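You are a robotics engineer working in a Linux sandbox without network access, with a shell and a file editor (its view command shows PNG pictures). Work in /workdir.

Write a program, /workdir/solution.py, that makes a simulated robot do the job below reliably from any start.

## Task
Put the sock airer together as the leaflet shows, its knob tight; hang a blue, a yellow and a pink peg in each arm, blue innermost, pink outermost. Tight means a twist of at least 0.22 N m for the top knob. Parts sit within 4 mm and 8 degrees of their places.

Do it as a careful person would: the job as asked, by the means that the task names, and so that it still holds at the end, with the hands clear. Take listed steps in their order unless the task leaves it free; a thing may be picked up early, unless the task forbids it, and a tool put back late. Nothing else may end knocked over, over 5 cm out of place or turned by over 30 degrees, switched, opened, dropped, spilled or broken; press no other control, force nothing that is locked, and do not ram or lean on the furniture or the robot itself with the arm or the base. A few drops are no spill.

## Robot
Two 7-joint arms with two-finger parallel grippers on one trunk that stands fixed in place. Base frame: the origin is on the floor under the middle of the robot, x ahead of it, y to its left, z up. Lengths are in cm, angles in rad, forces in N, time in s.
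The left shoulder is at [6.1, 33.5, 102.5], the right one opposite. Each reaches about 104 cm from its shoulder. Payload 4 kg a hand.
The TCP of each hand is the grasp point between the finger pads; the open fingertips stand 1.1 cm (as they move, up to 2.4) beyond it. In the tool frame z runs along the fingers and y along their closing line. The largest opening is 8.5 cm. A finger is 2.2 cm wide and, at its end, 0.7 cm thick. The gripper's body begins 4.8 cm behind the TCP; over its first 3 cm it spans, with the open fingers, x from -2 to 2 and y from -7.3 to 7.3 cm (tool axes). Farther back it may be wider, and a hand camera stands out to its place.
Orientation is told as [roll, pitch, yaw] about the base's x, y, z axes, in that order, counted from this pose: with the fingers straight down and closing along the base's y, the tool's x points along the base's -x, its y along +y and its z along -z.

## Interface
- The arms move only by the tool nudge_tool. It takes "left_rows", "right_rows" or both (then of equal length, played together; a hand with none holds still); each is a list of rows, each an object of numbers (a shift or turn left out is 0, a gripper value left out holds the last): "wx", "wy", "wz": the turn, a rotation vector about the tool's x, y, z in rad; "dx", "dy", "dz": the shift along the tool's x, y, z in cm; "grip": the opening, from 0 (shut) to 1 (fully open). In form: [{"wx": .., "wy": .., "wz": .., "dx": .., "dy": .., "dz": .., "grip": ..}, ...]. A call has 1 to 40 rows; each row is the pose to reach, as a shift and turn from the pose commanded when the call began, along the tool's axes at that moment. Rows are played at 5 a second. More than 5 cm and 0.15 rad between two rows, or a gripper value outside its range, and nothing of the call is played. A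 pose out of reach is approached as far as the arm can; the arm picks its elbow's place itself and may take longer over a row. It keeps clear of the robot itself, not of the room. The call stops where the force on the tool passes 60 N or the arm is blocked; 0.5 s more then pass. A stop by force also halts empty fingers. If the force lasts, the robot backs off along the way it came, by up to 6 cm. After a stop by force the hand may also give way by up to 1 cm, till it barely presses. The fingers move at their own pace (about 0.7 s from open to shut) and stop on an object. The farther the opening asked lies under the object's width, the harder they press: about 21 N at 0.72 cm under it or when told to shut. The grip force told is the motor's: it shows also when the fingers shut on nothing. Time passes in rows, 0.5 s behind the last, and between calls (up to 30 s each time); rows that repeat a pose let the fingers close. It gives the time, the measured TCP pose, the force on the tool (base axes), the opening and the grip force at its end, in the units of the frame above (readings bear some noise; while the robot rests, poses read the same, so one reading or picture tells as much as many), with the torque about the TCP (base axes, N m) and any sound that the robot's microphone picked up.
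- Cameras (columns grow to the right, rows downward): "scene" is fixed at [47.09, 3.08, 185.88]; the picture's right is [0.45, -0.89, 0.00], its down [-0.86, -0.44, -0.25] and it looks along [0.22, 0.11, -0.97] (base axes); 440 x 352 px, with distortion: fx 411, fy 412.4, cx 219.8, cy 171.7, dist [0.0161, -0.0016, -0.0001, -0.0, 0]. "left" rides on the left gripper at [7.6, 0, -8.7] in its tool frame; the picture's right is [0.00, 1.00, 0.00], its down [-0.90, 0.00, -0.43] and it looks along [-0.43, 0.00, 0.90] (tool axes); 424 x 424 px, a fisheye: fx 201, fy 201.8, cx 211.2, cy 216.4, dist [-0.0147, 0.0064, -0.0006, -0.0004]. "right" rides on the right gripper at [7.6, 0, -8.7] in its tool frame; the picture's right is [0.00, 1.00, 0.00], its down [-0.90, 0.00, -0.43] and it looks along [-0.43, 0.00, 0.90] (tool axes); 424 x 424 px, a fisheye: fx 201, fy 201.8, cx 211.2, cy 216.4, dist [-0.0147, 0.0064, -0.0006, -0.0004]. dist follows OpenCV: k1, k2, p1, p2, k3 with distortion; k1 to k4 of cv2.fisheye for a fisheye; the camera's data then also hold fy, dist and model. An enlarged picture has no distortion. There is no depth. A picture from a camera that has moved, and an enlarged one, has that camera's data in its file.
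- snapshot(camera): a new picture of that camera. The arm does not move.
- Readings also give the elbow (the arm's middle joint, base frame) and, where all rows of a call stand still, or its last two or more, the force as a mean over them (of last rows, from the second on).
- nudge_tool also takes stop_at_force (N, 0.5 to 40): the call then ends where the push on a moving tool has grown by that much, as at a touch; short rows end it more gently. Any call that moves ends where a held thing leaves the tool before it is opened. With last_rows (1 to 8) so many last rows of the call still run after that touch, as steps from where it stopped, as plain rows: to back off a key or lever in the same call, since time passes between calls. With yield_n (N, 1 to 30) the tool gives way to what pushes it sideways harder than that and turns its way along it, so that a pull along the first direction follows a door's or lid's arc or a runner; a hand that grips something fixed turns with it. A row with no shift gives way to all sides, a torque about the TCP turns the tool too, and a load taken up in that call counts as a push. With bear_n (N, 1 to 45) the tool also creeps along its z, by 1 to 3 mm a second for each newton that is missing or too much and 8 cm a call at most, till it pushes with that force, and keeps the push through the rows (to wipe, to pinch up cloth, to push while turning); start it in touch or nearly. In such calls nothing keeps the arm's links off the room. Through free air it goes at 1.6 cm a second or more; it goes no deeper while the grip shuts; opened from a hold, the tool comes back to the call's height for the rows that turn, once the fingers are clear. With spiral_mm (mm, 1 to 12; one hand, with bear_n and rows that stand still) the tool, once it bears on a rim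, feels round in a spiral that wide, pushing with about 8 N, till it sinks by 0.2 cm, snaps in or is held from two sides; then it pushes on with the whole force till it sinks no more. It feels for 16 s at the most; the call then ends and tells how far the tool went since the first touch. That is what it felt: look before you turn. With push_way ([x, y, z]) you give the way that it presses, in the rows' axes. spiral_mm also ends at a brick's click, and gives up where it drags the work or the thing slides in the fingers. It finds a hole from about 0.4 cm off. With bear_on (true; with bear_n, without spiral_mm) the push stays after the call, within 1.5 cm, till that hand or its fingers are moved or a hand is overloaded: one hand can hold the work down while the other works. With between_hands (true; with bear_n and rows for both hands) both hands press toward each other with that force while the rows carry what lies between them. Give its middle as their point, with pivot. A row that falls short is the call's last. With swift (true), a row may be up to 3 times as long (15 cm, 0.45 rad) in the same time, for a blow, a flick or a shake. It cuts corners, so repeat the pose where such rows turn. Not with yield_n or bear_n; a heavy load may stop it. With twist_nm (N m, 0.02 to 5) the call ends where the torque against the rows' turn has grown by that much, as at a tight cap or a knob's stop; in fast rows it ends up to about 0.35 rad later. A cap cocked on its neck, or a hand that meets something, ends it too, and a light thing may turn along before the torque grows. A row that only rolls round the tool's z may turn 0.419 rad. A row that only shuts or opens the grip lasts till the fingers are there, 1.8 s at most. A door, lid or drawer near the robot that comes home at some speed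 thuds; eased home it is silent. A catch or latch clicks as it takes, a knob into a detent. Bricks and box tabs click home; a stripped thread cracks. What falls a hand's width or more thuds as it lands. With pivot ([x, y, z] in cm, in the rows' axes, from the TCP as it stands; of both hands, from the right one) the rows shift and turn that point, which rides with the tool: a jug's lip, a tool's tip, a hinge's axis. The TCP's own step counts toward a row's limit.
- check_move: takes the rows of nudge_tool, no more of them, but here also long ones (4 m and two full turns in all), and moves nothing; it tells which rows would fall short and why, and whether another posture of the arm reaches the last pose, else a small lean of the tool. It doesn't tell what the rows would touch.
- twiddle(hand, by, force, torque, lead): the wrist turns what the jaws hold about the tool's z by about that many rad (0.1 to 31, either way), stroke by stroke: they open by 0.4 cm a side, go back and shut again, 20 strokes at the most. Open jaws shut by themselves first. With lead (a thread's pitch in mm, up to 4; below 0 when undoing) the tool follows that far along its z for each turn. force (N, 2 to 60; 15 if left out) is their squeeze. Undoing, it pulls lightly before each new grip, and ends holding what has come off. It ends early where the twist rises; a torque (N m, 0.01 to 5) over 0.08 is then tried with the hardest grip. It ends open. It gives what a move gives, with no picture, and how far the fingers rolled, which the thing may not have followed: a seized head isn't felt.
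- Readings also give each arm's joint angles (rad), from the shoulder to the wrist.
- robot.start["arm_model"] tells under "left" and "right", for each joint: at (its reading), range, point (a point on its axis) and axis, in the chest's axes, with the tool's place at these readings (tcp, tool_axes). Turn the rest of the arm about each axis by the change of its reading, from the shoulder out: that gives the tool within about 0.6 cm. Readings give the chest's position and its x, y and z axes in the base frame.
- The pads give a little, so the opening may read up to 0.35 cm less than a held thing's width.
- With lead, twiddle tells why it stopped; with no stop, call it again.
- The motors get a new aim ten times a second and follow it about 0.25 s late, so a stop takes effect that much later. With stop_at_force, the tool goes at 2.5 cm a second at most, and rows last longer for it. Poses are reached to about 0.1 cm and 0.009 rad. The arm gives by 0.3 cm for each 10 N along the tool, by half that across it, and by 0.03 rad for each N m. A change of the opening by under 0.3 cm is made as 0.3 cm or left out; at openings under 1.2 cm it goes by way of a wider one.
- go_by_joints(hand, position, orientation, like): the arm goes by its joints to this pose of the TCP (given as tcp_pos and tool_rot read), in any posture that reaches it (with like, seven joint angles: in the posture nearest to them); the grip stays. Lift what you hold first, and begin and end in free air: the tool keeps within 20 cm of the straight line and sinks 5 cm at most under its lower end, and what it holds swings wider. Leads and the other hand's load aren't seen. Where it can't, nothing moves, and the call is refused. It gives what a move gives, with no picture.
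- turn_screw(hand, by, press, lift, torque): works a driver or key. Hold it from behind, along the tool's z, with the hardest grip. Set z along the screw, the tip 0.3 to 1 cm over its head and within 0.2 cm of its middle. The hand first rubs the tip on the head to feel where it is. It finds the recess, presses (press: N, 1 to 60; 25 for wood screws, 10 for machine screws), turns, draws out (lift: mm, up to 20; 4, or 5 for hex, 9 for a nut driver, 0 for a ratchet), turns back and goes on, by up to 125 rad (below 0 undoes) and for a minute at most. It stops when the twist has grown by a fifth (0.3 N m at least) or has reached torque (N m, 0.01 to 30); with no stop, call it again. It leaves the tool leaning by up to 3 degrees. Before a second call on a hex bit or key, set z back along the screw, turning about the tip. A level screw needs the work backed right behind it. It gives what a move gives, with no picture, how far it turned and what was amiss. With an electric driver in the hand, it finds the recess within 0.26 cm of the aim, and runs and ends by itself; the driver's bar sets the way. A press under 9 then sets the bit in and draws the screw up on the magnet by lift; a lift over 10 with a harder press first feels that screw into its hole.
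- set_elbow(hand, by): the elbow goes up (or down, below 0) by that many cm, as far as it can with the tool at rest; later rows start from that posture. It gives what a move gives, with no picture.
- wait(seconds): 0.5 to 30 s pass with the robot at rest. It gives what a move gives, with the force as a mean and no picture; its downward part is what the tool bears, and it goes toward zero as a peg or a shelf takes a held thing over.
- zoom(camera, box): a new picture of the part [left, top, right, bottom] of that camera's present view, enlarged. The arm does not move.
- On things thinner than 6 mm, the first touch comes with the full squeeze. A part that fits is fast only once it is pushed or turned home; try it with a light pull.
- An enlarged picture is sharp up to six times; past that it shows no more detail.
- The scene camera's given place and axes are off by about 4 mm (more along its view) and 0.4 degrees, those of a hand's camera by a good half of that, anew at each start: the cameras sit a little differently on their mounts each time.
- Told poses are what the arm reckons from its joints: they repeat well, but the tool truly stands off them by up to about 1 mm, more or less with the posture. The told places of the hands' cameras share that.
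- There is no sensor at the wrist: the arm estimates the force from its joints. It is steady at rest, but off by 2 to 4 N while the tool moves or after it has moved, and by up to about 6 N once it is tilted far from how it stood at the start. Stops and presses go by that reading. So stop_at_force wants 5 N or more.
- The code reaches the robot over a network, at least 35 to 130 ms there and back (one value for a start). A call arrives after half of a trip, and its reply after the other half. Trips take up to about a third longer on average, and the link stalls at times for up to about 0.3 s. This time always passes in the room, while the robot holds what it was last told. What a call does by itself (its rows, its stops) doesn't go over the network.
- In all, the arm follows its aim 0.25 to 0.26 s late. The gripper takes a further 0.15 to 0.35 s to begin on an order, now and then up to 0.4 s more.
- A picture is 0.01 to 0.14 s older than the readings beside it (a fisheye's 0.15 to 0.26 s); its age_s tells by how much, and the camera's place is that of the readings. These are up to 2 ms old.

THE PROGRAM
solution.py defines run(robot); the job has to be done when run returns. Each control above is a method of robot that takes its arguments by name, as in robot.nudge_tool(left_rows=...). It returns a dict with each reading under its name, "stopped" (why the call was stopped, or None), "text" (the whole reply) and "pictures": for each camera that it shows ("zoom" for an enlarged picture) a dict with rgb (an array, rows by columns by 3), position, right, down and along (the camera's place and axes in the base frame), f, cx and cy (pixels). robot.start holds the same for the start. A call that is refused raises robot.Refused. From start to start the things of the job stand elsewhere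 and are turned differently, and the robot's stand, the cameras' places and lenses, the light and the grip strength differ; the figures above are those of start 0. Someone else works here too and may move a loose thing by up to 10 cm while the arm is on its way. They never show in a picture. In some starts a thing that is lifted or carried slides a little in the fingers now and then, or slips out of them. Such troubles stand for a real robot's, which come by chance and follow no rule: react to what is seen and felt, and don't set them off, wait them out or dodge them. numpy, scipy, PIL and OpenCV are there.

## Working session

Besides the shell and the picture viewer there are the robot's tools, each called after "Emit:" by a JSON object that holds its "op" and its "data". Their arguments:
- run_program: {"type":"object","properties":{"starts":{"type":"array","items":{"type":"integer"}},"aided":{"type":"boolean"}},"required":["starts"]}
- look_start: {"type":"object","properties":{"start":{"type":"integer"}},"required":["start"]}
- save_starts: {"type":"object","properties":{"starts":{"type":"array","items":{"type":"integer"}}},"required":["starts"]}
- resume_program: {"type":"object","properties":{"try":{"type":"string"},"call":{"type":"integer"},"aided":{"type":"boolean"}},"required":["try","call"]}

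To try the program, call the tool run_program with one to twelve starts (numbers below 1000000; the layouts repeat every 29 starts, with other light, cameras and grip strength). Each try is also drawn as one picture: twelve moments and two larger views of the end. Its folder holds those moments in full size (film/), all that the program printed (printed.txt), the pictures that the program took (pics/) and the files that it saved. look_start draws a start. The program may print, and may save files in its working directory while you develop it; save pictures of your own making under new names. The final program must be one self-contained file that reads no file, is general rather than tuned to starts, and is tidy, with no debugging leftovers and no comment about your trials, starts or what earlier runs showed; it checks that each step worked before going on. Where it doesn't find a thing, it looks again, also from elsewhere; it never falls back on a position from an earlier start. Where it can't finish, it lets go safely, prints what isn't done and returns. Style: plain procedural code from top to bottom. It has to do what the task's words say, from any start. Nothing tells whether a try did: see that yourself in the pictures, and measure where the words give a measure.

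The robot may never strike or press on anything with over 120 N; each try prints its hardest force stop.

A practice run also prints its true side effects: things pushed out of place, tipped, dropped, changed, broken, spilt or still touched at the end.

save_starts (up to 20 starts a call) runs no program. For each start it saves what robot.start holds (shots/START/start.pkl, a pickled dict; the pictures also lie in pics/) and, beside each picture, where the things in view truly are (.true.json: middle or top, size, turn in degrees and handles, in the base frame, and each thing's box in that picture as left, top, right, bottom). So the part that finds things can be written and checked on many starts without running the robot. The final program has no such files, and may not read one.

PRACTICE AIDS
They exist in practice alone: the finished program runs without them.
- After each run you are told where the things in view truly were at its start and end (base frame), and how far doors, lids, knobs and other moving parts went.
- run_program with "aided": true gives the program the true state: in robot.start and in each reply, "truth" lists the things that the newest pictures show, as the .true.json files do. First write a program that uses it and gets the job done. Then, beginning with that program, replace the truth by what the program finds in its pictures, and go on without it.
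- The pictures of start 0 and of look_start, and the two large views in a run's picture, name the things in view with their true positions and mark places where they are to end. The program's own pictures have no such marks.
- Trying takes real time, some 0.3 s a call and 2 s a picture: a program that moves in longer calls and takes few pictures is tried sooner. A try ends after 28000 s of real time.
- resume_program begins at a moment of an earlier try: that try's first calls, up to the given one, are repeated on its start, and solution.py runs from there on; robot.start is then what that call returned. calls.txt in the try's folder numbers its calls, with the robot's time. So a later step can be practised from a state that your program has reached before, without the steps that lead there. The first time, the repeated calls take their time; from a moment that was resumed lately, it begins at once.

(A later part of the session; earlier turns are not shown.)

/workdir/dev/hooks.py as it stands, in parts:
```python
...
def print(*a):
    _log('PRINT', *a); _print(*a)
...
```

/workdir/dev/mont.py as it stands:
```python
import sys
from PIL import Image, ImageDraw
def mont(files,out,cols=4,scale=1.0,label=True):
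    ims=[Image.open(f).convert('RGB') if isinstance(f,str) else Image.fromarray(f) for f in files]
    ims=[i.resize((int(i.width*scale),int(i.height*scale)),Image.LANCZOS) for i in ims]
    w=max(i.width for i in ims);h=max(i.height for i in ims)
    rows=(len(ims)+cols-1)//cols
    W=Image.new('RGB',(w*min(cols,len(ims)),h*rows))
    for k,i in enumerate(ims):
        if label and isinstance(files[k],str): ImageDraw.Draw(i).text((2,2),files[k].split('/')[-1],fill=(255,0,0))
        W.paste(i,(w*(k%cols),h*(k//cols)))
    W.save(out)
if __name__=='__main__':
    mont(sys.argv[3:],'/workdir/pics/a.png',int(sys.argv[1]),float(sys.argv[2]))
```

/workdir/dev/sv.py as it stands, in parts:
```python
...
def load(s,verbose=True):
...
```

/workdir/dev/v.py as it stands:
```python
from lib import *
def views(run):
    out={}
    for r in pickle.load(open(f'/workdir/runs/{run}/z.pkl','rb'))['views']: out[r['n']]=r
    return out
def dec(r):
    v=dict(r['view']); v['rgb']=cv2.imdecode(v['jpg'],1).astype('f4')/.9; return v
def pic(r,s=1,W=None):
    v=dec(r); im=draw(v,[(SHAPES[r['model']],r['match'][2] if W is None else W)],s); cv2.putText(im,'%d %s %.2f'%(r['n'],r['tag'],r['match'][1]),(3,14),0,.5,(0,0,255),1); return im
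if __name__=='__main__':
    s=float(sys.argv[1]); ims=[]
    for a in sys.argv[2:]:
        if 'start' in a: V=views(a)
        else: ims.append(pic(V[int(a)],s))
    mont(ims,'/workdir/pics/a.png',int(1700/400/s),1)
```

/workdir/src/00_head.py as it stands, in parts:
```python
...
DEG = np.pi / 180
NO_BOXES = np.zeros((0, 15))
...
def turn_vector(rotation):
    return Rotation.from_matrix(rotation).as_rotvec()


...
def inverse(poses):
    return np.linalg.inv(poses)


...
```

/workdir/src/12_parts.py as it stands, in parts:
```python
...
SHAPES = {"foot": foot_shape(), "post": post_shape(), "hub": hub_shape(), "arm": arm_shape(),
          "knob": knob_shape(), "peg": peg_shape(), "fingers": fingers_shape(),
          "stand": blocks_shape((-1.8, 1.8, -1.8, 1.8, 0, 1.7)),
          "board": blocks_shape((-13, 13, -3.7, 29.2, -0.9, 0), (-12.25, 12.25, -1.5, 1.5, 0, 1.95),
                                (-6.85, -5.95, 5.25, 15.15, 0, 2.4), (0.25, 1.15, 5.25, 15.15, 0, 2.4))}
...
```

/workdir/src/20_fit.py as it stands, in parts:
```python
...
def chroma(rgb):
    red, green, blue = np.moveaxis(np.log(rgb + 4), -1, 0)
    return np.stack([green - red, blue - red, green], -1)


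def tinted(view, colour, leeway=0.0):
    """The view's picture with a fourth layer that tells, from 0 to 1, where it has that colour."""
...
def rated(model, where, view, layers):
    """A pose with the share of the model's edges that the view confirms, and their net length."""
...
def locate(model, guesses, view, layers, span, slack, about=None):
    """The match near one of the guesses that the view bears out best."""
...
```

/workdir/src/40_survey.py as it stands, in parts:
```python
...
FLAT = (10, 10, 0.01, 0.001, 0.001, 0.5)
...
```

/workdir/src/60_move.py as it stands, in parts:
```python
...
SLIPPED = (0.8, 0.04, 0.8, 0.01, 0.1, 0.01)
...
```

View /workdir/pics/a.png

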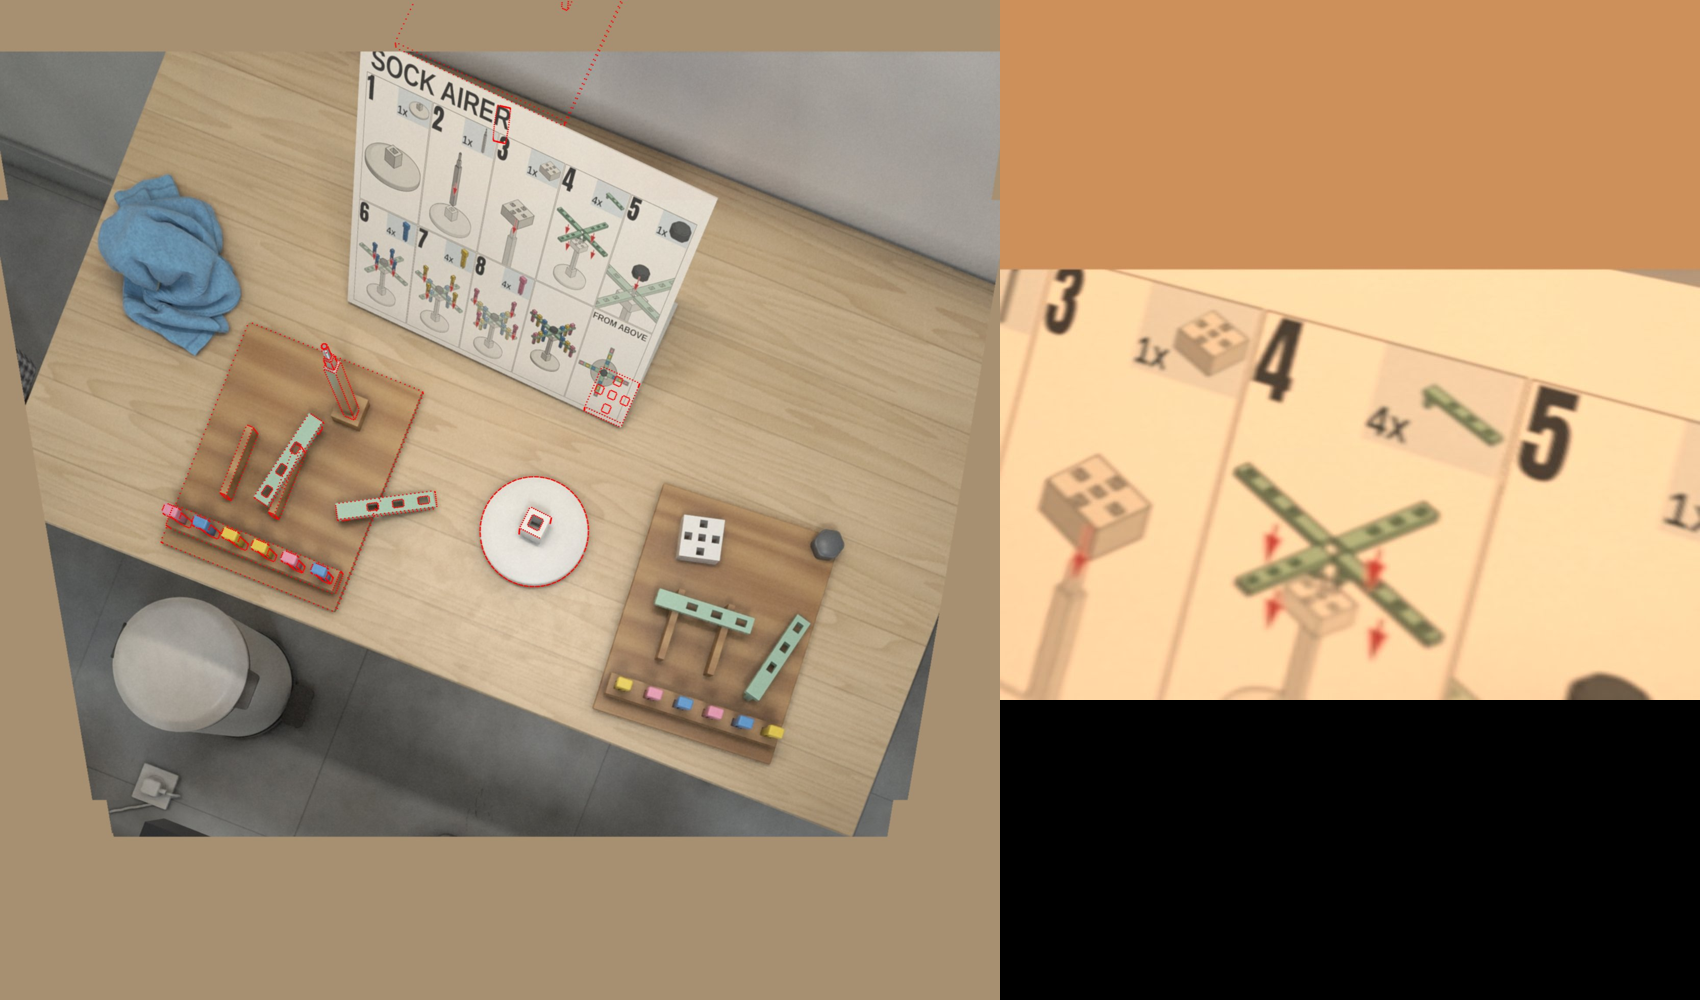

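```bash
cd /workdir/dev; cat > s2.py <<'E'
from lib import *
import os
V=[]
for d in sorted(glob.glob('/workdir/runs/*')):
    if os.path.exists(d+'/first.pkl') and '032_' not in d: v=pickle.load(open(d+'/first.pkl','rb')); T=v['things']
    elif os.path.exists(d+'/s1.pkl') and '032_' not in d: v,s=pickle.load(open(d+'/s1.pkl','rb')); T=pickle.loads(s)['things']
    else: continue
    v.pop('chroma'); v['rgb']=v['rgb'].astype('f4'); L=tinted(v,'brown',.02); o=[]
    for b in T[:2]:
        v['blockers']=NO_BOXES; m=locate(SHAPES['board'],[b['pose']],v,L,1,FLAT); o+=[m.share,m.evidence]
    rel=inverse(T[0]['pose'])@T[1]['pose']
    n=len(v['rgb']); mid=v['rgb'][int(.3*n):int(.7*n):4,int(.3*n):int(.7*n):4].reshape(-1,3); c=chroma(mid)
    old=np.median(c[mid[:,1]>=np.median(mid[:,1])],0)[:2]
    order=np.argsort(c[:,1]); k=len(c)
    print(d[-12:],np.round(o,2),np.round(rel[:2,3]),round(np.arctan2(rel[1,0],rel[0,0])/DEG),'old',old.round(2),'pct',np.percentile(c[:,1],[3,8,20,30,40,50,60,70]).round(2))
E
OMP_NUM_THREADS=1 OPENBLAS_NUM_THREADS=1 python s2.py; ls /workdir/shots | wc -l
```

```text
036_start126 [ 0.73 75.35  0.67 81.66] [-62.   1.] 0 old [-0.13 -0.41] pct [-0.77 -0.7  -0.54 -0.46 -0.43 -0.4  -0.33 -0.22]
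036_start202 [ 0.67 73.47  0.7  78.35] [-61.   3.] -4 old [-0.16 -0.43] pct [-0.8  -0.77 -0.71 -0.54 -0.5  -0.47 -0.44 -0.41]
036_start210 [  0.78 102.63   0.73 111.15] [-63.   5.] -5 old [-0.16 -0.43] pct [-0.85 -0.8  -0.7  -0.54 -0.5  -0.47 -0.45 -0.41]
036_start216 [  0.81  86.15   0.79 111.74] [-62.   1.] 1 old [-0.16 -0.43] pct [-0.75 -0.7  -0.54 -0.47 -0.45 -0.43 -0.41 -0.26]
036_start218 [  0.73  87.41   0.8  106.94] [-61.  -4.] -2 old [-0.16 -0.43] pct [-0.74 -0.71 -0.63 -0.5  -0.48 -0.46 -0.43 -0.4 ]
036_start235 [ 0.41 18.02  0.66 61.82] [-62.  34.] 178 old [-0.12 -0.39] pct [-0.94 -0.89 -0.64 -0.49 -0.43 -0.39 -0.34 -0.29]
036_start237 [  0.84 104.11   0.86 118.83] [-65.   1.] -10 old [-0.07 -0.34] pct [-0.91 -0.87 -0.74 -0.55 -0.44 -0.39 -0.34 -0.31]
036_start251 [ 0.46 36.88  0.75 98.22] [63. -4.] -2 old [-0.1  -0.38] pct [-0.82 -0.77 -0.68 -0.49 -0.43 -0.39 -0.34 -0.28]
037_start123 [  0.74  80.33   0.77 101.73] [-63.   5.] -5 old [-0.14 -0.4 ] pct [-0.72 -0.68 -0.62 -0.46 -0.43 -0.42 -0.39 -0.37]
037_start126 [  0.76  83.1    0.74 100.81] [-62.   1.] 0 old [-0.15 -0.43] pct [-0.76 -0.7  -0.53 -0.47 -0.45 -0.43 -0.39 -0.23]
037_start132 [ 0.63 56.66  0.57 55.36] [62. -3.] -5 old [-0.14 -0.4 ] pct [-0.69 -0.66 -0.6  -0.45 -0.42 -0.41 -0.39 -0.37]
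037_start133 [ 0.69 70.52  0.71 82.37] [-61.   3.] 10 old [-0.1  -0.33] pct [-0.72 -0.68 -0.6  -0.41 -0.38 -0.36 -0.33 -0.31]
037_start134 [  0.79  88.86   0.79 103.4 ] [-63.  -3.] -2 old [-0.13 -0.37] pct [-0.72 -0.66 -0.47 -0.4  -0.38 -0.36 -0.3  -0.12]
037_start136 [ 0.71 73.95  0.76 99.82] [-60.  -4.] 2 old [-0.14 -0.37] pct [-0.71 -0.67 -0.61 -0.45 -0.42 -0.41 -0.39 -0.37]
037_start139 [  0.74  94.69   0.79 123.6 ] [-64.  -2.] -8 old [-0.15 -0.39] pct [-0.74 -0.7  -0.6  -0.44 -0.41 -0.39 -0.34 -0.13]
037_start140 [ 0.68 98.03  0.67 77.36] [65. -0.] 0 old [-0.15 -0.4 ] pct [-0.72 -0.67 -0.5  -0.47 -0.45 -0.43 -0.42 -0.39]
037_start141 [  0.73  69.92   0.77 104.4 ] [-62.  -0.] 1 old [-0.15 -0.4 ] pct [-0.73 -0.68 -0.5  -0.43 -0.41 -0.39 -0.33 -0.16]
037_start210 [  0.77 101.43   0.72 109.56] [-63.   5.] -5 old [-0.1  -0.31] pct [-0.72 -0.67 -0.57 -0.41 -0.37 -0.35 -0.32 -0.29]
037_start235 [ 0.48 22.55  0.67 82.82] [-63.  -0.] 2 old [-0.09 -0.3 ] pct [-0.73 -0.68 -0.46 -0.37 -0.33 -0.29 -0.23 -0.13]
037_start237 [  0.84 103.61   0.84 112.97] [-65.   1.] -10 old [-0.03 -0.24] pct [-0.74 -0.7  -0.62 -0.43 -0.36 -0.31 -0.24 -0.18]
048_start300 [ 0.71 78.3   0.72 80.97] [-62.   1.] 0 old [-0.14 -0.39] pct [-0.69 -0.66 -0.6  -0.44 -0.42 -0.41 -0.39 -0.38]
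048_start301 [ 0.76 82.92  0.71 87.2 ] [62. -0.] 3 old [-0.14 -0.4 ] pct [-0.72 -0.67 -0.6  -0.47 -0.45 -0.43 -0.41 -0.39]
048_start302 [  0.77  77.85   0.84 121.44] [-62.   1.] -1 old [-0.07 -0.31] pct [-0.73 -0.68 -0.57 -0.42 -0.36 -0.33 -0.3  -0.27]
048_start303 [ 0.78 82.04  0.69 86.09] [-62.   1.] 1 old [-0.14 -0.4 ] pct [-0.71 -0.66 -0.49 -0.44 -0.42 -0.4  -0.37 -0.16]
048_start304 [  0.75 103.67   0.7   99.5 ] [-61.   4.] 9 old [-0.13 -0.35] pct [-0.76 -0.71 -0.63 -0.43 -0.4  -0.38 -0.36 -0.32]
048_start305 [  0.68  73.04   0.8  108.42] [-61.  -4.] -2 old [-0.15 -0.41] pct [-0.72 -0.68 -0.6  -0.45 -0.43 -0.41 -0.4  -0.38]
048_start306 [ 0.7  73.11  0.74 89.05] [62. -3.] -5 old [-0.14 -0.38] pct [-0.69 -0.65 -0.59 -0.42 -0.4  -0.39 -0.37 -0.35]
048_start307 [ 0.76 96.03  0.59 75.86] [-61.   3.] 10 old [-0.16 -0.42] pct [-0.75 -0.7  -0.49 -0.45 -0.43 -0.42 -0.38 -0.2 ]
048_start308 [ 0.54 47.    0.63 65.21] [63.  6.] 2 old [-0.06 -0.32] pct [-0.75 -0.7  -0.47 -0.38 -0.33 -0.29 -0.22 -0.12]
048_start309 [ 0.79 94.34  0.75 94.97] [-63.  -3.] 2 old [-0.15 -0.39] pct [-0.7  -0.66 -0.6  -0.45 -0.43 -0.42 -0.4  -0.38]
048_start310 [  0.74  94.8    0.74 114.07] [-60.  -3.] 1 old [-0.13 -0.37] pct [-0.75 -0.71 -0.64 -0.47 -0.43 -0.41 -0.39 -0.35]
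048_start311 [ 0.73 91.7   0.3  -5.55] [  6. 101.] 177 old [-0.14 -0.35] pct [-0.7  -0.66 -0.51 -0.44 -0.41 -0.39 -0.36 -0.34]
100
```

```bash
cd /workdir/dev; grep -A1 "v3[0345] load" ../runs/048_start311/log.txt | cut -c1-150; OMP_NUM_THREADS=1 python v.py 1.4 048_start311 29 30 33 34 35 74
```

```text
 340    539   v30 load left q0.30 e0.5 hub#4 [ 80.58 -10.87  76.46] y109.8 t64.8
 340    539      moved in hand [ 0. -0.  0.] [ 0.  0. -0.] op 5.81
--
 346    546   v33 load left q0.36 e1.9 hub#4 [68.29 11.17 93.92] y174.5 t1.0
 346    546      moved in hand [ 0. -0.  0.] [ 0.  0. -0.] op 5.81
 350    552   v34 load left q0.35 e2.4 hub#4 [73.02 11.34 93.81] y175.0 t26.0
 350    552      moved in hand [ 0. -0.  0.] [ 0.  0. -0.] op 5.81
--
 354    557   v35 load left q0.41 e4.2 hub#4 [72.93 11.23 92.61] y174.6 t16.4
 354    557      moved in hand [ 0. -0.  0.] [ 0.  0. -0.] op 5.81
```

View /workdir/pics/a.png

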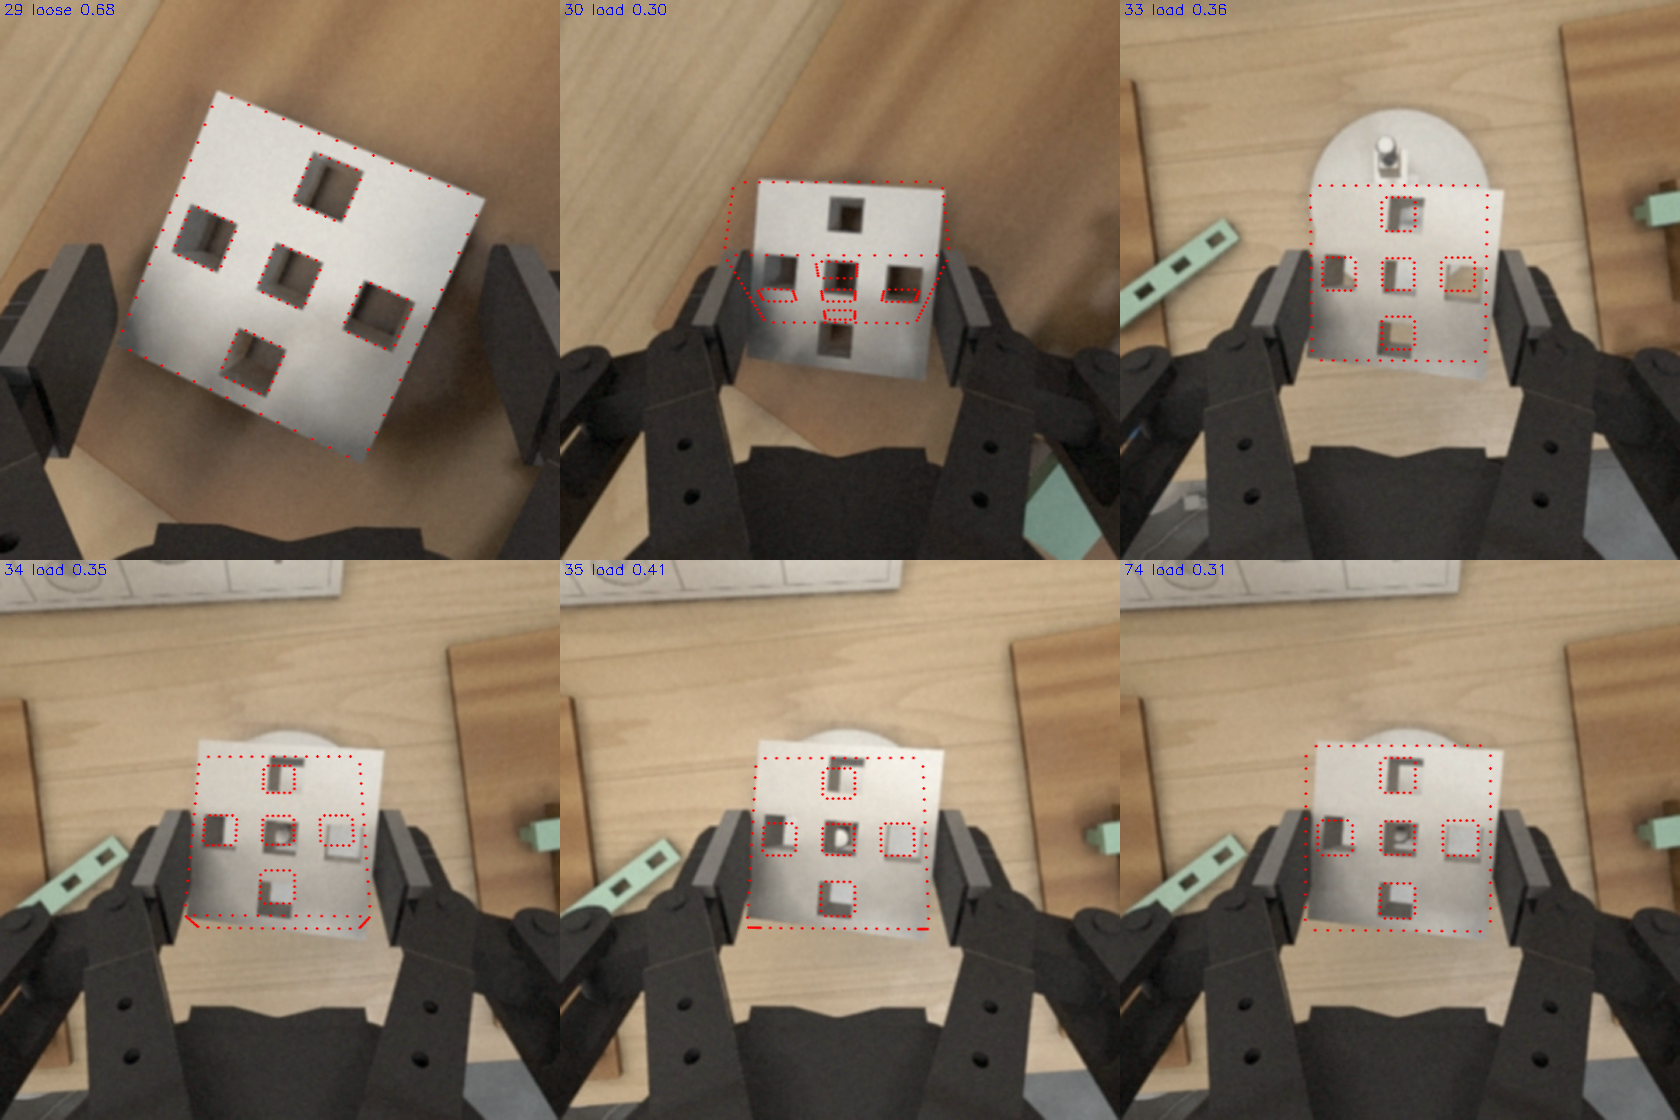

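```bash
cd /workdir/dev; for k in hub arm knob peg; do echo $k $(grep -h "moved in hand" -B1 ../runs/0[34][278]*/log.txt | grep -A1 "$k#" | grep -o "op [0-9.]*" | awk '{printf "%.2f\n", int($2*20+.5)/20}' | sort | uniq -c | awk '{printf "%s:%s ",$2,$1}'); done
cat > s3.py <<'E'
from v import *
V=views('048_start311')
for n in (30,33,34,35):
    r=V[n]; v=dec(r); L=tinted(v,'any')
    for slack in (SLIPPED,(0.8,0.2,0.8,0.15,0.1,0.15)):
        m=locate(SHAPES['hub'],r['guesses'],v,tinted(v,'white',.06),2.0,slack,r['args'][2]); m=rated(SHAPES['hub'],m.pose,v,L)
        print(n,round(m.share,2),round(m.evidence,1),turn_vector((inverse(r['tool'])@m.pose)[:3,:3]), (inverse(r['tool'])@m.pose)[:3,3])
E
OMP_NUM_THREADS=1 python s3.py
```

```text
hub 5.60:142 5.80:28
arm 0.80:43 1.05:10 1.65:4 1.70:12 1.75:14 2.20:712 2.25:19 2.30:18 3.05:20 3.10:42 3.15:12 3.30:2
knob 2.10:2 3.20:2 4.05:110 4.10:17 5.00:2
peg 0.85:6 1.40:2247 1.45:2 1.80:6 2.00:18 2.30:18
30 0.38 4.0 [-0.001  2.109 -0.001] [-0.811 -0.142  2.496]
30 0.89 25.6 [-0.056  2.568 -0.216] [-0.181  0.094  2.01 ]
33 0.38 2.9 [-0.001  2.573 -0.001] [-0.476 -0.131  2.57 ]
33 0.8 22.1 [-0.056  2.567 -0.211] [-0.184  0.094  2.01 ]
34 0.39 4.5 [-0.    2.13  0.  ] [-0.848 -0.154  2.581]
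34 0.82 22.7 [-0.056  2.565 -0.214] [-0.193  0.096  2.016]
35 0.4 4.9 [-0.001  2.138 -0.   ] [-0.868 -0.157  2.612]
35 0.84 23.5 [-0.055  2.565 -0.214] [-0.192  0.095  2.015]
```

```bash
cd /workdir/dev; grep -B1 -E "op (2\.2[5-9]|2\.3|1\.0[3-9])" ../runs/0[34][278]*/log.txt | grep "load.*arm#" | cut -c9-110 | awk '{print $1,$2,$4,$6,$7,$8}' | tr '\n' ';' | sed 's/\/log.txt-//g' | cut -c1-2500; echo; grep -n "anew" ../runs/048_start30[07]/log.txt ../runs/037_start123/log.txt
```

```text
032_start116 283 v63 right q0.33 e2.0;032_start116 287 v64 right q0.30 e0.6;032_start130 285 v65 left q0.42 e4.3;032_start130 290 v67 left q0.45 e4.1;032_start130 296 v68 left q0.50 e5.4;032_start130 302 v70 left q0.47 e4.6;032_start130 308 v71 left q0.50 e5.7;032_start130 314 v73 left q0.43 e4.1;032_start130 320 v74 left q0.45 e4.7;032_start130 323 v75 left q0.45 e4.5;032_start130 327 v76 left q0.46 e4.9;032_start130 332 v77 left q0.46 e4.9;037_start139 167 v28 left q0.87 e23.5;037_start139 170 v29 left q0.83 e21.6;037_start139 224 v42 left q0.56 e9.2;037_start139 228 v44 left q0.60 e9.6;048_start303 232 v58 right q0.84 e20.9;048_start303 235 v59 right q0.75 e17.1;048_start309 350 v79 right q0.71 e22.2;048_start309 353 v80 right q0.66 e18.4;048_start3111014 1528 load q0.74 e15.6 arm#18;048_start3111018 1534 load q0.78 e16.7 arm#18;048_start3111021 1539 load q0.70 e14.6 arm#18;048_start3111026 1545 load q0.64 e13.8 arm#18;048_start3111031 1553 load q0.73 e16.7 arm#18;048_start3111034 1558 load q0.65 e14.3 arm#18;048_start3111039 1564 load q0.69 e15.3 arm#18;048_start3111042 1569 load q0.77 e19.9 arm#18;

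../runs/048_start300/log.txt:187: 339    632 PRINT Trying again: the arm has to be taken anew.
../runs/048_start307/log.txt:90: 164    262 PRINT Trying again: the post has to be taken anew.
../runs/037_start123/log.txt:152: 274    458 PRINT Trying again: the arm has to be taken anew.
```

```bash
cd /workdir && wc -l src/* && cat src/40_survey*
```

```text
   164 src/00_head.py
    47 src/10_models.py
   115 src/12_parts.py
   174 src/20_fit.py
   290 src/30_robot.py
   365 src/40_survey.py
   313 src/50_plan.py
   231 src/60_move.py
   516 src/70_act.py
  2215 total
# ---------------------------------------------------------------- finding the things

# The ways in which each kind of thing can lie, as turns from upright.
RESTS = {"board": [0 * X], "foot": [0 * X], "post": [angle * DEG * X for angle in (90, 80, 100, 0)],
         "hub": [0 * X, 90 * DEG * X], "arm": [k * 45 * DEG * X for k in range(8)], "knob": [0 * X, 90 * DEG * X],
         "peg": [90 * DEG * X, 90 * DEG * Y, 0 * X]}
FLAT = (10, 10, 0.01, 0.001, 0.001, 0.5)
TUMBLED = (10, 10, 1.0, 0.3, 0.3, 0.5)
UNROLLED = (1, 1, 1, 0.002, 0.2, 0.2)
STANDING = (1, 1, 0.03, 0.01, 0.01, 0.05)
LEANING = (1, 1, 0.2, 0.15, 0.15, 0.1)
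SEEN, CLEARLY_SEEN = 0.38, 0.55
TABLE_TOP = boxes((-100, 200, -200, 200, TABLE - 50, TABLE))


def things(*statuses, kind=None):
    return [thing for thing in state["things"] if thing["status"] in statuses and kind in (None, thing["kind"])]


def add_thing(kind, colour, where=np.eye(4), status="missing"):
    name = f"{colour} peg" if kind == "peg" else kind
    state["things"].append({"number": len(state["things"]), "name": name, "kind": kind, "colour": colour,
                            "pose": where, "status": status, "standing": kind in ("peg", "post"),
                            "host": None, "misses": 0})


def layers_for(thing, view):
    """The view tinted for a thing; the post, and whatever is held, take on the colours round them."""
    if thing["kind"] == "peg":
        return tinted(view, thing["colour"], 0.08 if thing["status"] == "held" else 0.02)
    if thing["kind"] == "post" or thing["status"] == "held":
        return tinted(view, "any")
    return tinted(view, thing["colour"], {"knob": 0.2, "arm": 0.08}.get(thing["kind"], 0.02))


def solids_of(group, key="solids"):
    return np.concatenate([NO_BOXES] + [placed(thing["pose"], SHAPES[thing["kind"]][key]) for thing in group])


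def limbs(hand):
    """Boxes round one of the robot's arms and its gripper."""
    joints = [SHOULDER[hand], reading(hand, "elbow"), SHOULDER[hand] + wrist_of(hand, tool(hand))]
    links = [placed(pose(a, turn(turn_onto(Z, unit(b - a)))), boxes((-5, 5, -5, 5, -5, length(b - a) + 5)))
             for a, b in zip(joints, joints[1:])]
    return np.concatenate(links + [placed(tool(hand), hand_solids(reading(hand, "opening")))])


def present_but(*subjects):
    return [thing for thing in things("loose", "fitted", "held") if thing not in subjects]


def screened(view, *subjects):
    """The view, knowing of all that may hide the subjects in it."""
    robot = [placed(tool(hand), finger_screens(reading(hand, "opening"))) if hand == view["camera"] else limbs(hand)
             for hand in HANDS]
    view["blockers"] = np.concatenate([TABLE_TOP, solids_of(present_but(*subjects), "core")] + robot)
    return view


def blank_view(eye, blockers):
    """A view without a picture, wide enough for anything, to tell what an eye would see."""
    return {"pose": eye, "f": 1.0, "centre": np.full(2, 50.0), "rgb": np.zeros((100, 100)), "blockers": blockers}


def in_sight(thing, view):
    """The share of a thing's edges that nothing hides in the view."""
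    shown, total = (len(visible_edges(SHAPES[thing["kind"]], thing["pose"], one)[0])
                    for one in (screened(view, thing), blank_view(view["pose"], NO_BOXES)))
    return shown / max(total, 1)


def lowest(kind, where):
    return corners(placed(where, SHAPES[kind]["solids"]))[..., 2].min()


def laid(kind, where, view, ground):
    """The pose, shifted along the line of sight until the thing's lowest point is at that height."""
    sight = apply(where, SHAPES[kind]["middle"]) - view["pose"][:3, 3]
    return shifted(where, sight * (ground - lowest(kind, where)) / sight[2])


def supported(kind, where, view):
    """The poses near this one, along the line of sight, in which the thing lies on top of something."""
    solids, tops = SHAPES[kind]["solids"], corners(view["blockers"])[..., 2].max(1).round(2)
    poses = {top: laid(kind, where, view, top + 0.04) for top in set(tops) if abs(top - lowest(kind, where)) < 4}
    return [one for top, one in poses.items()
            if clearance(placed(one, solids), view["blockers"][tops == top]) < 0.1
            and clearance(placed(one, solids), view["blockers"][tops < top + 2]) > -0.6] or [where]


def levelled(kind, where):
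    """The pose, turned about the thing's middle until it lies on a face; an arm is only rolled, a peg's tip sinks."""
    up = unit(where[2, :3] * (kind != "arm", 1, 1))
    face = np.sign(up) * (np.arange(3) == np.abs(up).argmax())
    middle = pose(SHAPES[kind]["middle"])
    return where @ middle @ pose(rotation=turn(turn_onto(face + 0.065 * Z * (kind == "peg"), up))) @ inverse(middle)


def turned_right(match, view, layers):
    """Of the four ways in which an arm's bar fills one place, that which the view and its supports bear out."""
    halves = [np.r_[boxes((-6.8, 0, -1.1, 1.1, -0.4, 0.4)), SHAPES["arm"]["solids"][1:]],
              boxes((-1.2, 6.8, -1.1, 1.1, -0.4, 0.4))]
    doubt = 0.01 * apart(view["pose"], match.pose)[0]

    def merit(way):
        offs = [abs(clearance(placed(way.pose, half), view["blockers"])) for half in halves]
        return way.evidence - sum(max(off - doubt, 0) / doubt for off in offs)

    flips = [pose(rotation=turn(np.pi * axis)) for axis in (0 * X, X, Y, Z)]
    return max((rated(SHAPES["arm"], match.pose @ flip, view, layers) for flip in flips), key=merit)


def grounded(kind, match, view):
    """The match, shifted a little along the line of sight until the thing rests on what is under it."""
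    sight = match.pose[:3, 3] - view["pose"][:3, 3]
    poses = [shifted(match.pose, share * sight) for share in np.linspace(0.016, -0.016, 25)]
    free = gaps(placed(poses, SHAPES[kind]["solids"]), view["blockers"], 1).reshape(25, -1).min(1) > 0.02
    return match if free[0] or not free.any() else match._replace(pose=poses[free.argmax()])


def locate_resting(kind, guesses, view, layers, span):
    """Like locate, for a part that lies flat unless the view clearly tells otherwise."""
    model = SHAPES[kind]
    free = locate(model, guesses, view, layers, span, TUMBLED)
    if kind == "arm":
        free = turned_right(free, view, layers)
        flat = grounded(kind, locate(model, [levelled(kind, free.pose)], view, layers, 0.2, UNROLLED, free.pose), view)
    else:
        flat = locate(model, supported(kind, levelled(kind, free.pose), view), view, layers, 0.3, FLAT)
    sunk = lowest(kind, free.pose) < TABLE - 0.15 - 0.01 * apart(view["pose"], free.pose)[0]
    return flat if sunk or flat.evidence > 0.94 * free.evidence - 0.4 else grounded(kind, free, view)


def locate_lying(kind, guesses, view, layers, span):
    """Like locate, for any loose thing. A board's two ribs look alike, and so do a knob's sides but for its hole."""
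    if kind == "board":
        rough = locate(SHAPES[kind], guesses, view, layers, span, FLAT).pose
        guesses, span = [rough @ pose(x * X) for x in (0, -7.1, 7.1)], 1.5
    if kind in ("board", "foot"):
        return locate(SHAPES[kind], guesses, view, layers, span, FLAT)
    match = locate_resting(kind, guesses, view, layers, span)
    if kind != "knob" or abs(match.pose[2, 2]) < 0.7:
        return match
    flipped = locate_resting(kind, [match.pose @ pose(2.2 * Z, turn(np.pi * X))], view, layers, 1.0)
    inverted, upright = sorted([match, flipped], key=lambda one: one.pose[2, 2])
    hole, face = (sample(view["rgb"], project(view, apply(inverted.pose, circle(radius, 0, 12)))[None]).mean(-1)
                  for radius in (0.25, 0.95))
    return inverted if hole.mean() < 0.8 * face.min() else upright


def lying_near(kind, point, view, layers, span):
    """The best match for a thing that shows near a point and lies in any way, be it on top of the airer."""
    model, arms = SHAPES[kind], solids_of(things("fitted", kind="arm"))
    grounds = [TABLE if kind in ("board", "foot") else BOARD]
    if clearance(placed(laid(kind, pose(point - model["middle"]), view, ARMS_TOP), model["solids"]), arms) < 3:
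        grounds.append(ARMS_TOP)
    yaws = np.linspace(0, 2 * np.pi, int(7 * model["radius"]), endpoint=False)
    matches = []
    for ground, rests in itertools.product(grounds, [RESTS[kind]] if kind == "arm" else zip(RESTS[kind])):
        rotations = [turn(Z * yaw) @ turn(rest) for rest in rests for yaw in yaws]
        guesses = [laid(kind, pose(point - one @ model["middle"], one), view, ground) for one in rotations]
        matches.append(locate_lying(kind, guesses, view, layers, span))
    return max(matches, key=lambda match: match.evidence)


def find_again(thing, view, thorough=False):
    """Measures a loose thing near its last place; tells whether it is there."""
    kind, layers, view = thing["kind"], layers_for(thing, view), screened(view, thing)
    middle = apply(thing["pose"], SHAPES[kind]["middle"])
    if thing["standing"]:
        match = locate(SHAPES[kind], [thing["pose"]], view, layers, 1.5, STANDING)
        if match.share < CLEARLY_SEEN and view["camera"] != "scene":
            leaning = locate(SHAPES[kind], [thing["pose"]], view, layers, 1.5, LEANING)
            match = leaning if leaning.share > match.share + 0.12 else match
    else:
        turns = {"arm": RESTS["arm"], "peg": [0 * Z, 90 * DEG * Z]}.get(kind, [0 * Z])
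        match = locate_lying(kind, [thing["pose"] @ pose(rotation=turn(one)) for one in turns], view, layers, 1.5)
        if thorough and kind not in ("board", "foot") and (kind != "arm" or match.share < 0.6):
            other = lying_near(kind, middle, view, layers, 2.5)
            match = other if other.evidence > 1.1 * match.evidence + 0.5 else match
    moved = length(apply(match.pose, SHAPES[kind]["middle"]) - middle) > 0.7
    found = match.share > (CLEARLY_SEEN if moved else SEEN)
    if found:
        thing["pose"] = match.pose
    return found


def blot(view, layers, solids):
    """Takes the colour out of the view where the solids are."""
    mask = np.ones(layers.shape[:2], np.uint8)
    for outline in project(view, corners(solids)):
        cv2.fillConvexPoly(mask, cv2.convexHull(np.clip(outline, -9999, 9999).astype(np.int32)), 0)
    layers[..., 3] *= mask


def patches(layers):
    return cv2.morphologyEx((layers[..., 3] > 0.5).astype(np.uint8), cv2.MORPH_OPEN, np.ones((5, 5), np.uint8))


def clutter(view, colour, leeway):
    """Where the view shows what had that colour from the start, without being one of the parts."""
    first = state["first view"]
    layers = tinted(first, colour, leeway)
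    blot(first, layers, grown(solids_of(thing for thing in first["things"] if thing["colour"] == colour), 2.0))
    square = rectangle(5, 5, TABLE, *view["point"][:2])
    warp = cv2.getPerspectiveTransform(*(project(one, square).astype(np.float32) for one in (first, view)))
    return cv2.warpPerspective(cv2.dilate(patches(layers), np.ones((13, 13), np.uint8)), warp, view["rgb"].shape[1::-1])


def blobs(view, mask, kind):
    """Where on the table patches of colour lie that could be a thing of that kind."""
    eye = view["pose"]
    area = {"board": 600, "foot": 170, "hub": 24, "arm": 18, "knob": 12, "peg": 5, "post": 20}[kind]
    found = []
    for contour in cv2.findContours(mask, cv2.RETR_LIST, cv2.CHAIN_APPROX_SIMPLE)[0]:
        centre, sides, _ = cv2.minAreaRect(contour)
        ray = eye[:3, :3] @ np.r_[(centre - view["centre"]) / view["f"], 1]
        point = eye[:3, 3] + ray * (BOARD + 1 - eye[2, 3]) / min(ray[2], -0.05)
        scale = pixel_scale(view, point)
        if 0.3 < cv2.contourArea(contour) / scale ** 2 / area < 12 and (kind == "board" or on_table(point)):
            found.append((point, np.clip(abs(max(sides) / scale / 2 - SHAPES[kind]["radius"]) + 1.5, 2, 12)))
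    return found


def on_table(point):
    places = [apply(inverse(board["pose"]), point) for board in things("loose", kind="board")]
    return any(abs(x) < 36 and -12 < y < 42 for x, y, _ in places)


def seek(group, view, leeway):
    """Looks all over the view for missing things that are alike."""
    kind, colour = group[0]["kind"], group[0]["colour"]
    layers = tinted(view, colour, leeway)
    blot(view, layers, grown(solids_of(t for t in things("loose", "fitted") if t["colour"] == colour), 0.35))
    fresh = 1 - clutter(view, colour, leeway) if "first view" in state else 1
    for thing in group:
        best = Match(0, SEEN, None)
        for point, span in blobs(view, fresh * patches(layers), kind):
            best = max(best, lying_near(kind, point, screened(view), layers, span), key=lambda match: match.share)
            if best.share > 0.62:
                break
        if best.pose is None:
            return
        thing.update(pose=best.pose, status="loose", standing=False)
        blot(view, layers, grown(solids_of([thing]), 0.35))


def seek_standing(group, view):
    """Looks for pegs in the racks, or for the post in its stand."""
    kind, layers = group[0]["kind"], layers_for(group[0], view)
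    places = [board["pose"] @ place for board in things("loose", kind="board") for place in HOLDERS[kind]]
    matches = [locate(SHAPES[kind], [place], screened(view), layers, 0.7, STANDING) for place in places
               if all(apart(place, thing["pose"])[0] > 2 for thing in things("loose", kind=kind))]
    for thing, match in zip(sorted(group, key=lambda one: not one["standing"]), sorted(matches, key=lambda one: -one.share)):
        if match.share > (SEEN if thing["standing"] else CLEARLY_SEEN):
            thing.update(pose=match.pose, status="loose", standing=True)


def relocate(thing, where):
    """Notes a new pose of a thing; what is fitted on it goes along."""
    for guest in things("fitted"):
        if guest["host"] is thing:
            relocate(guest, where @ inverse(thing["pose"]) @ guest["pose"])
    thing["pose"] = where


def lose(thing):
    """Notes that a thing is gone, with all that was fitted on it."""
    for guest in things("fitted"):
        if guest["host"] is thing:
            lose(guest)
    for seat in state["seats"]:
        if seat["part"] is thing:
            seat.update(part=None, done=False)
    thing.update(status="missing", host=None, pose=np.eye(4), standing=False, misses=0)


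def find_airer(view):
    """Measures what is built so far as one body, wherever it may have been pushed."""
    built = things("fitted")
    foot = built[0]["pose"]
    model = joined([(SHAPES[thing["kind"]], inverse(foot) @ thing["pose"]) for thing in built])
    layers = np.maximum(tinted(view, "white"), tinted(view, "mint"))
    for span, yaws in ((1.5, [0]), (12, np.arange(-45, 45, 4) * DEG)):
        match = locate(model, [foot @ spin(yaw) for yaw in yaws], screened(view, *built), layers, span, FLAT)
        if match.share > SEEN:
            relocate(built[0], match.pose)
            return


def missing(name):
    return [thing for thing in things("missing") if thing["name"] == name]


def survey(view, leeway=0.0):
    """Measures anew the things that the view shows well, and seeks the missing ones in it."""
    if things("fitted") and in_sight(things("fitted")[0], view) > 0.3:
        find_airer(view)
    for thing in things("loose"):
        shown = in_sight(thing, view)
        if shown > 0.4 and not find_again(thing, view, True) and shown > 0.6:
            thing["status"] = "missing"
    for name in dict.fromkeys(thing["name"] for thing in things("missing")):
        if missing(name)[0]["kind"] in HOLDERS:
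            seek_standing(missing(name), view)
        if missing(name):
            seek(missing(name), view, leeway)


def find_leaflet(view):
    """Boxes round the leaflet, which leans back from where the bare wood behind the boards ends."""
    depths, wood, parts = np.arange(34, 52, 0.5), tinted(view, "brown", 0.14), grown(solids_of(things("loose")), 0.5)
    spans = []
    for x in range(-45, 45, 9):
        strip = apply(bench_frame(), [(x + aside, y, TABLE - BOARD) for y in depths for aside in range(-2, 12)])
        bare = (sample(wood, project(view, strip)[None])[0, :, 3] > 0.5) | hidden(strip, view["pose"][:3, 3], parts)
        front = depths[bare.reshape(len(depths), -1).mean(1) < 0.85].min(initial=depths[-1]) - 1
        spans += [(x, x + 9, front, 70, -1, 10), (x, x + 9, front + 3.5, 70, -1, 45)]
    return placed(bench_frame(), boxes(*spans))


def balance(view, values, hue):
    """Sets the camera's colours so that the bulk of those pixel values get that hue."""
    green, blue = np.median(chroma(values), 0)[:2] - hue
    gains = np.exp([green, 0, green - blue]).astype(np.float32)
    state["gains"][view["camera"]] *= gains
    view["rgb"] *= gains
    view.pop("chroma", None)


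def balance_by_table(view):
    """A first guess at the colours: the table's wood is the brighter half of the view's middle."""
    middle = slice(int(0.3 * len(view["rgb"])), int(0.7 * len(view["rgb"])))
    values = view["rgb"][middle, middle].reshape(-1, 3)
    balance(view, values[values[:, 1] >= np.median(values[:, 1])], (-0.16, -0.43))


def balance_by_boards(view):
    """Unlike the table, the boards keep their hue in glaring light."""
    grid = [(x, y, 0) for x in range(-11, 12) for y in range(1, 26)]
    pixels = project(view, np.concatenate([apply(board["pose"], grid) for board in things("loose", kind="board")]))
    hue = (-0.275, -0.65) if view["camera"] == "scene" else (-0.265, -0.595)
    balance(view, sample(view["rgb"], pixels[in_picture(view, pixels)][None])[0], hue)


def align(view, model, where, span, slack, depths=(0,)):
    """Corrects the camera's place by how far a model whose pose is known seems to be off."""
    eye = camera_pose(view["camera"])
    guesses = [shifted(where, depth * eye[:3, 2]) for depth in depths]
    match = locate(model, guesses, view, tinted(view, "any"), span, slack, eye)
    if match.share > SEEN:
        state["correction"][view["camera"]] @= inverse(eye) @ where @ inverse(match.pose) @ eye
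        view["pose"] = where @ inverse(match.pose) @ view["pose"]
    return match.share


def list_things():
    state["things"] = []
    for kind, colour, count in (("board", "brown", 2), ("foot", "white", 1), ("post", "white", 1),
                                ("hub", "white", 1), *(("peg", colour, 4) for colour in SLOTS),
                                ("arm", "mint", 4), ("knob", "dark", 1)):
        for _ in range(count):
            add_thing(kind, colour)
```

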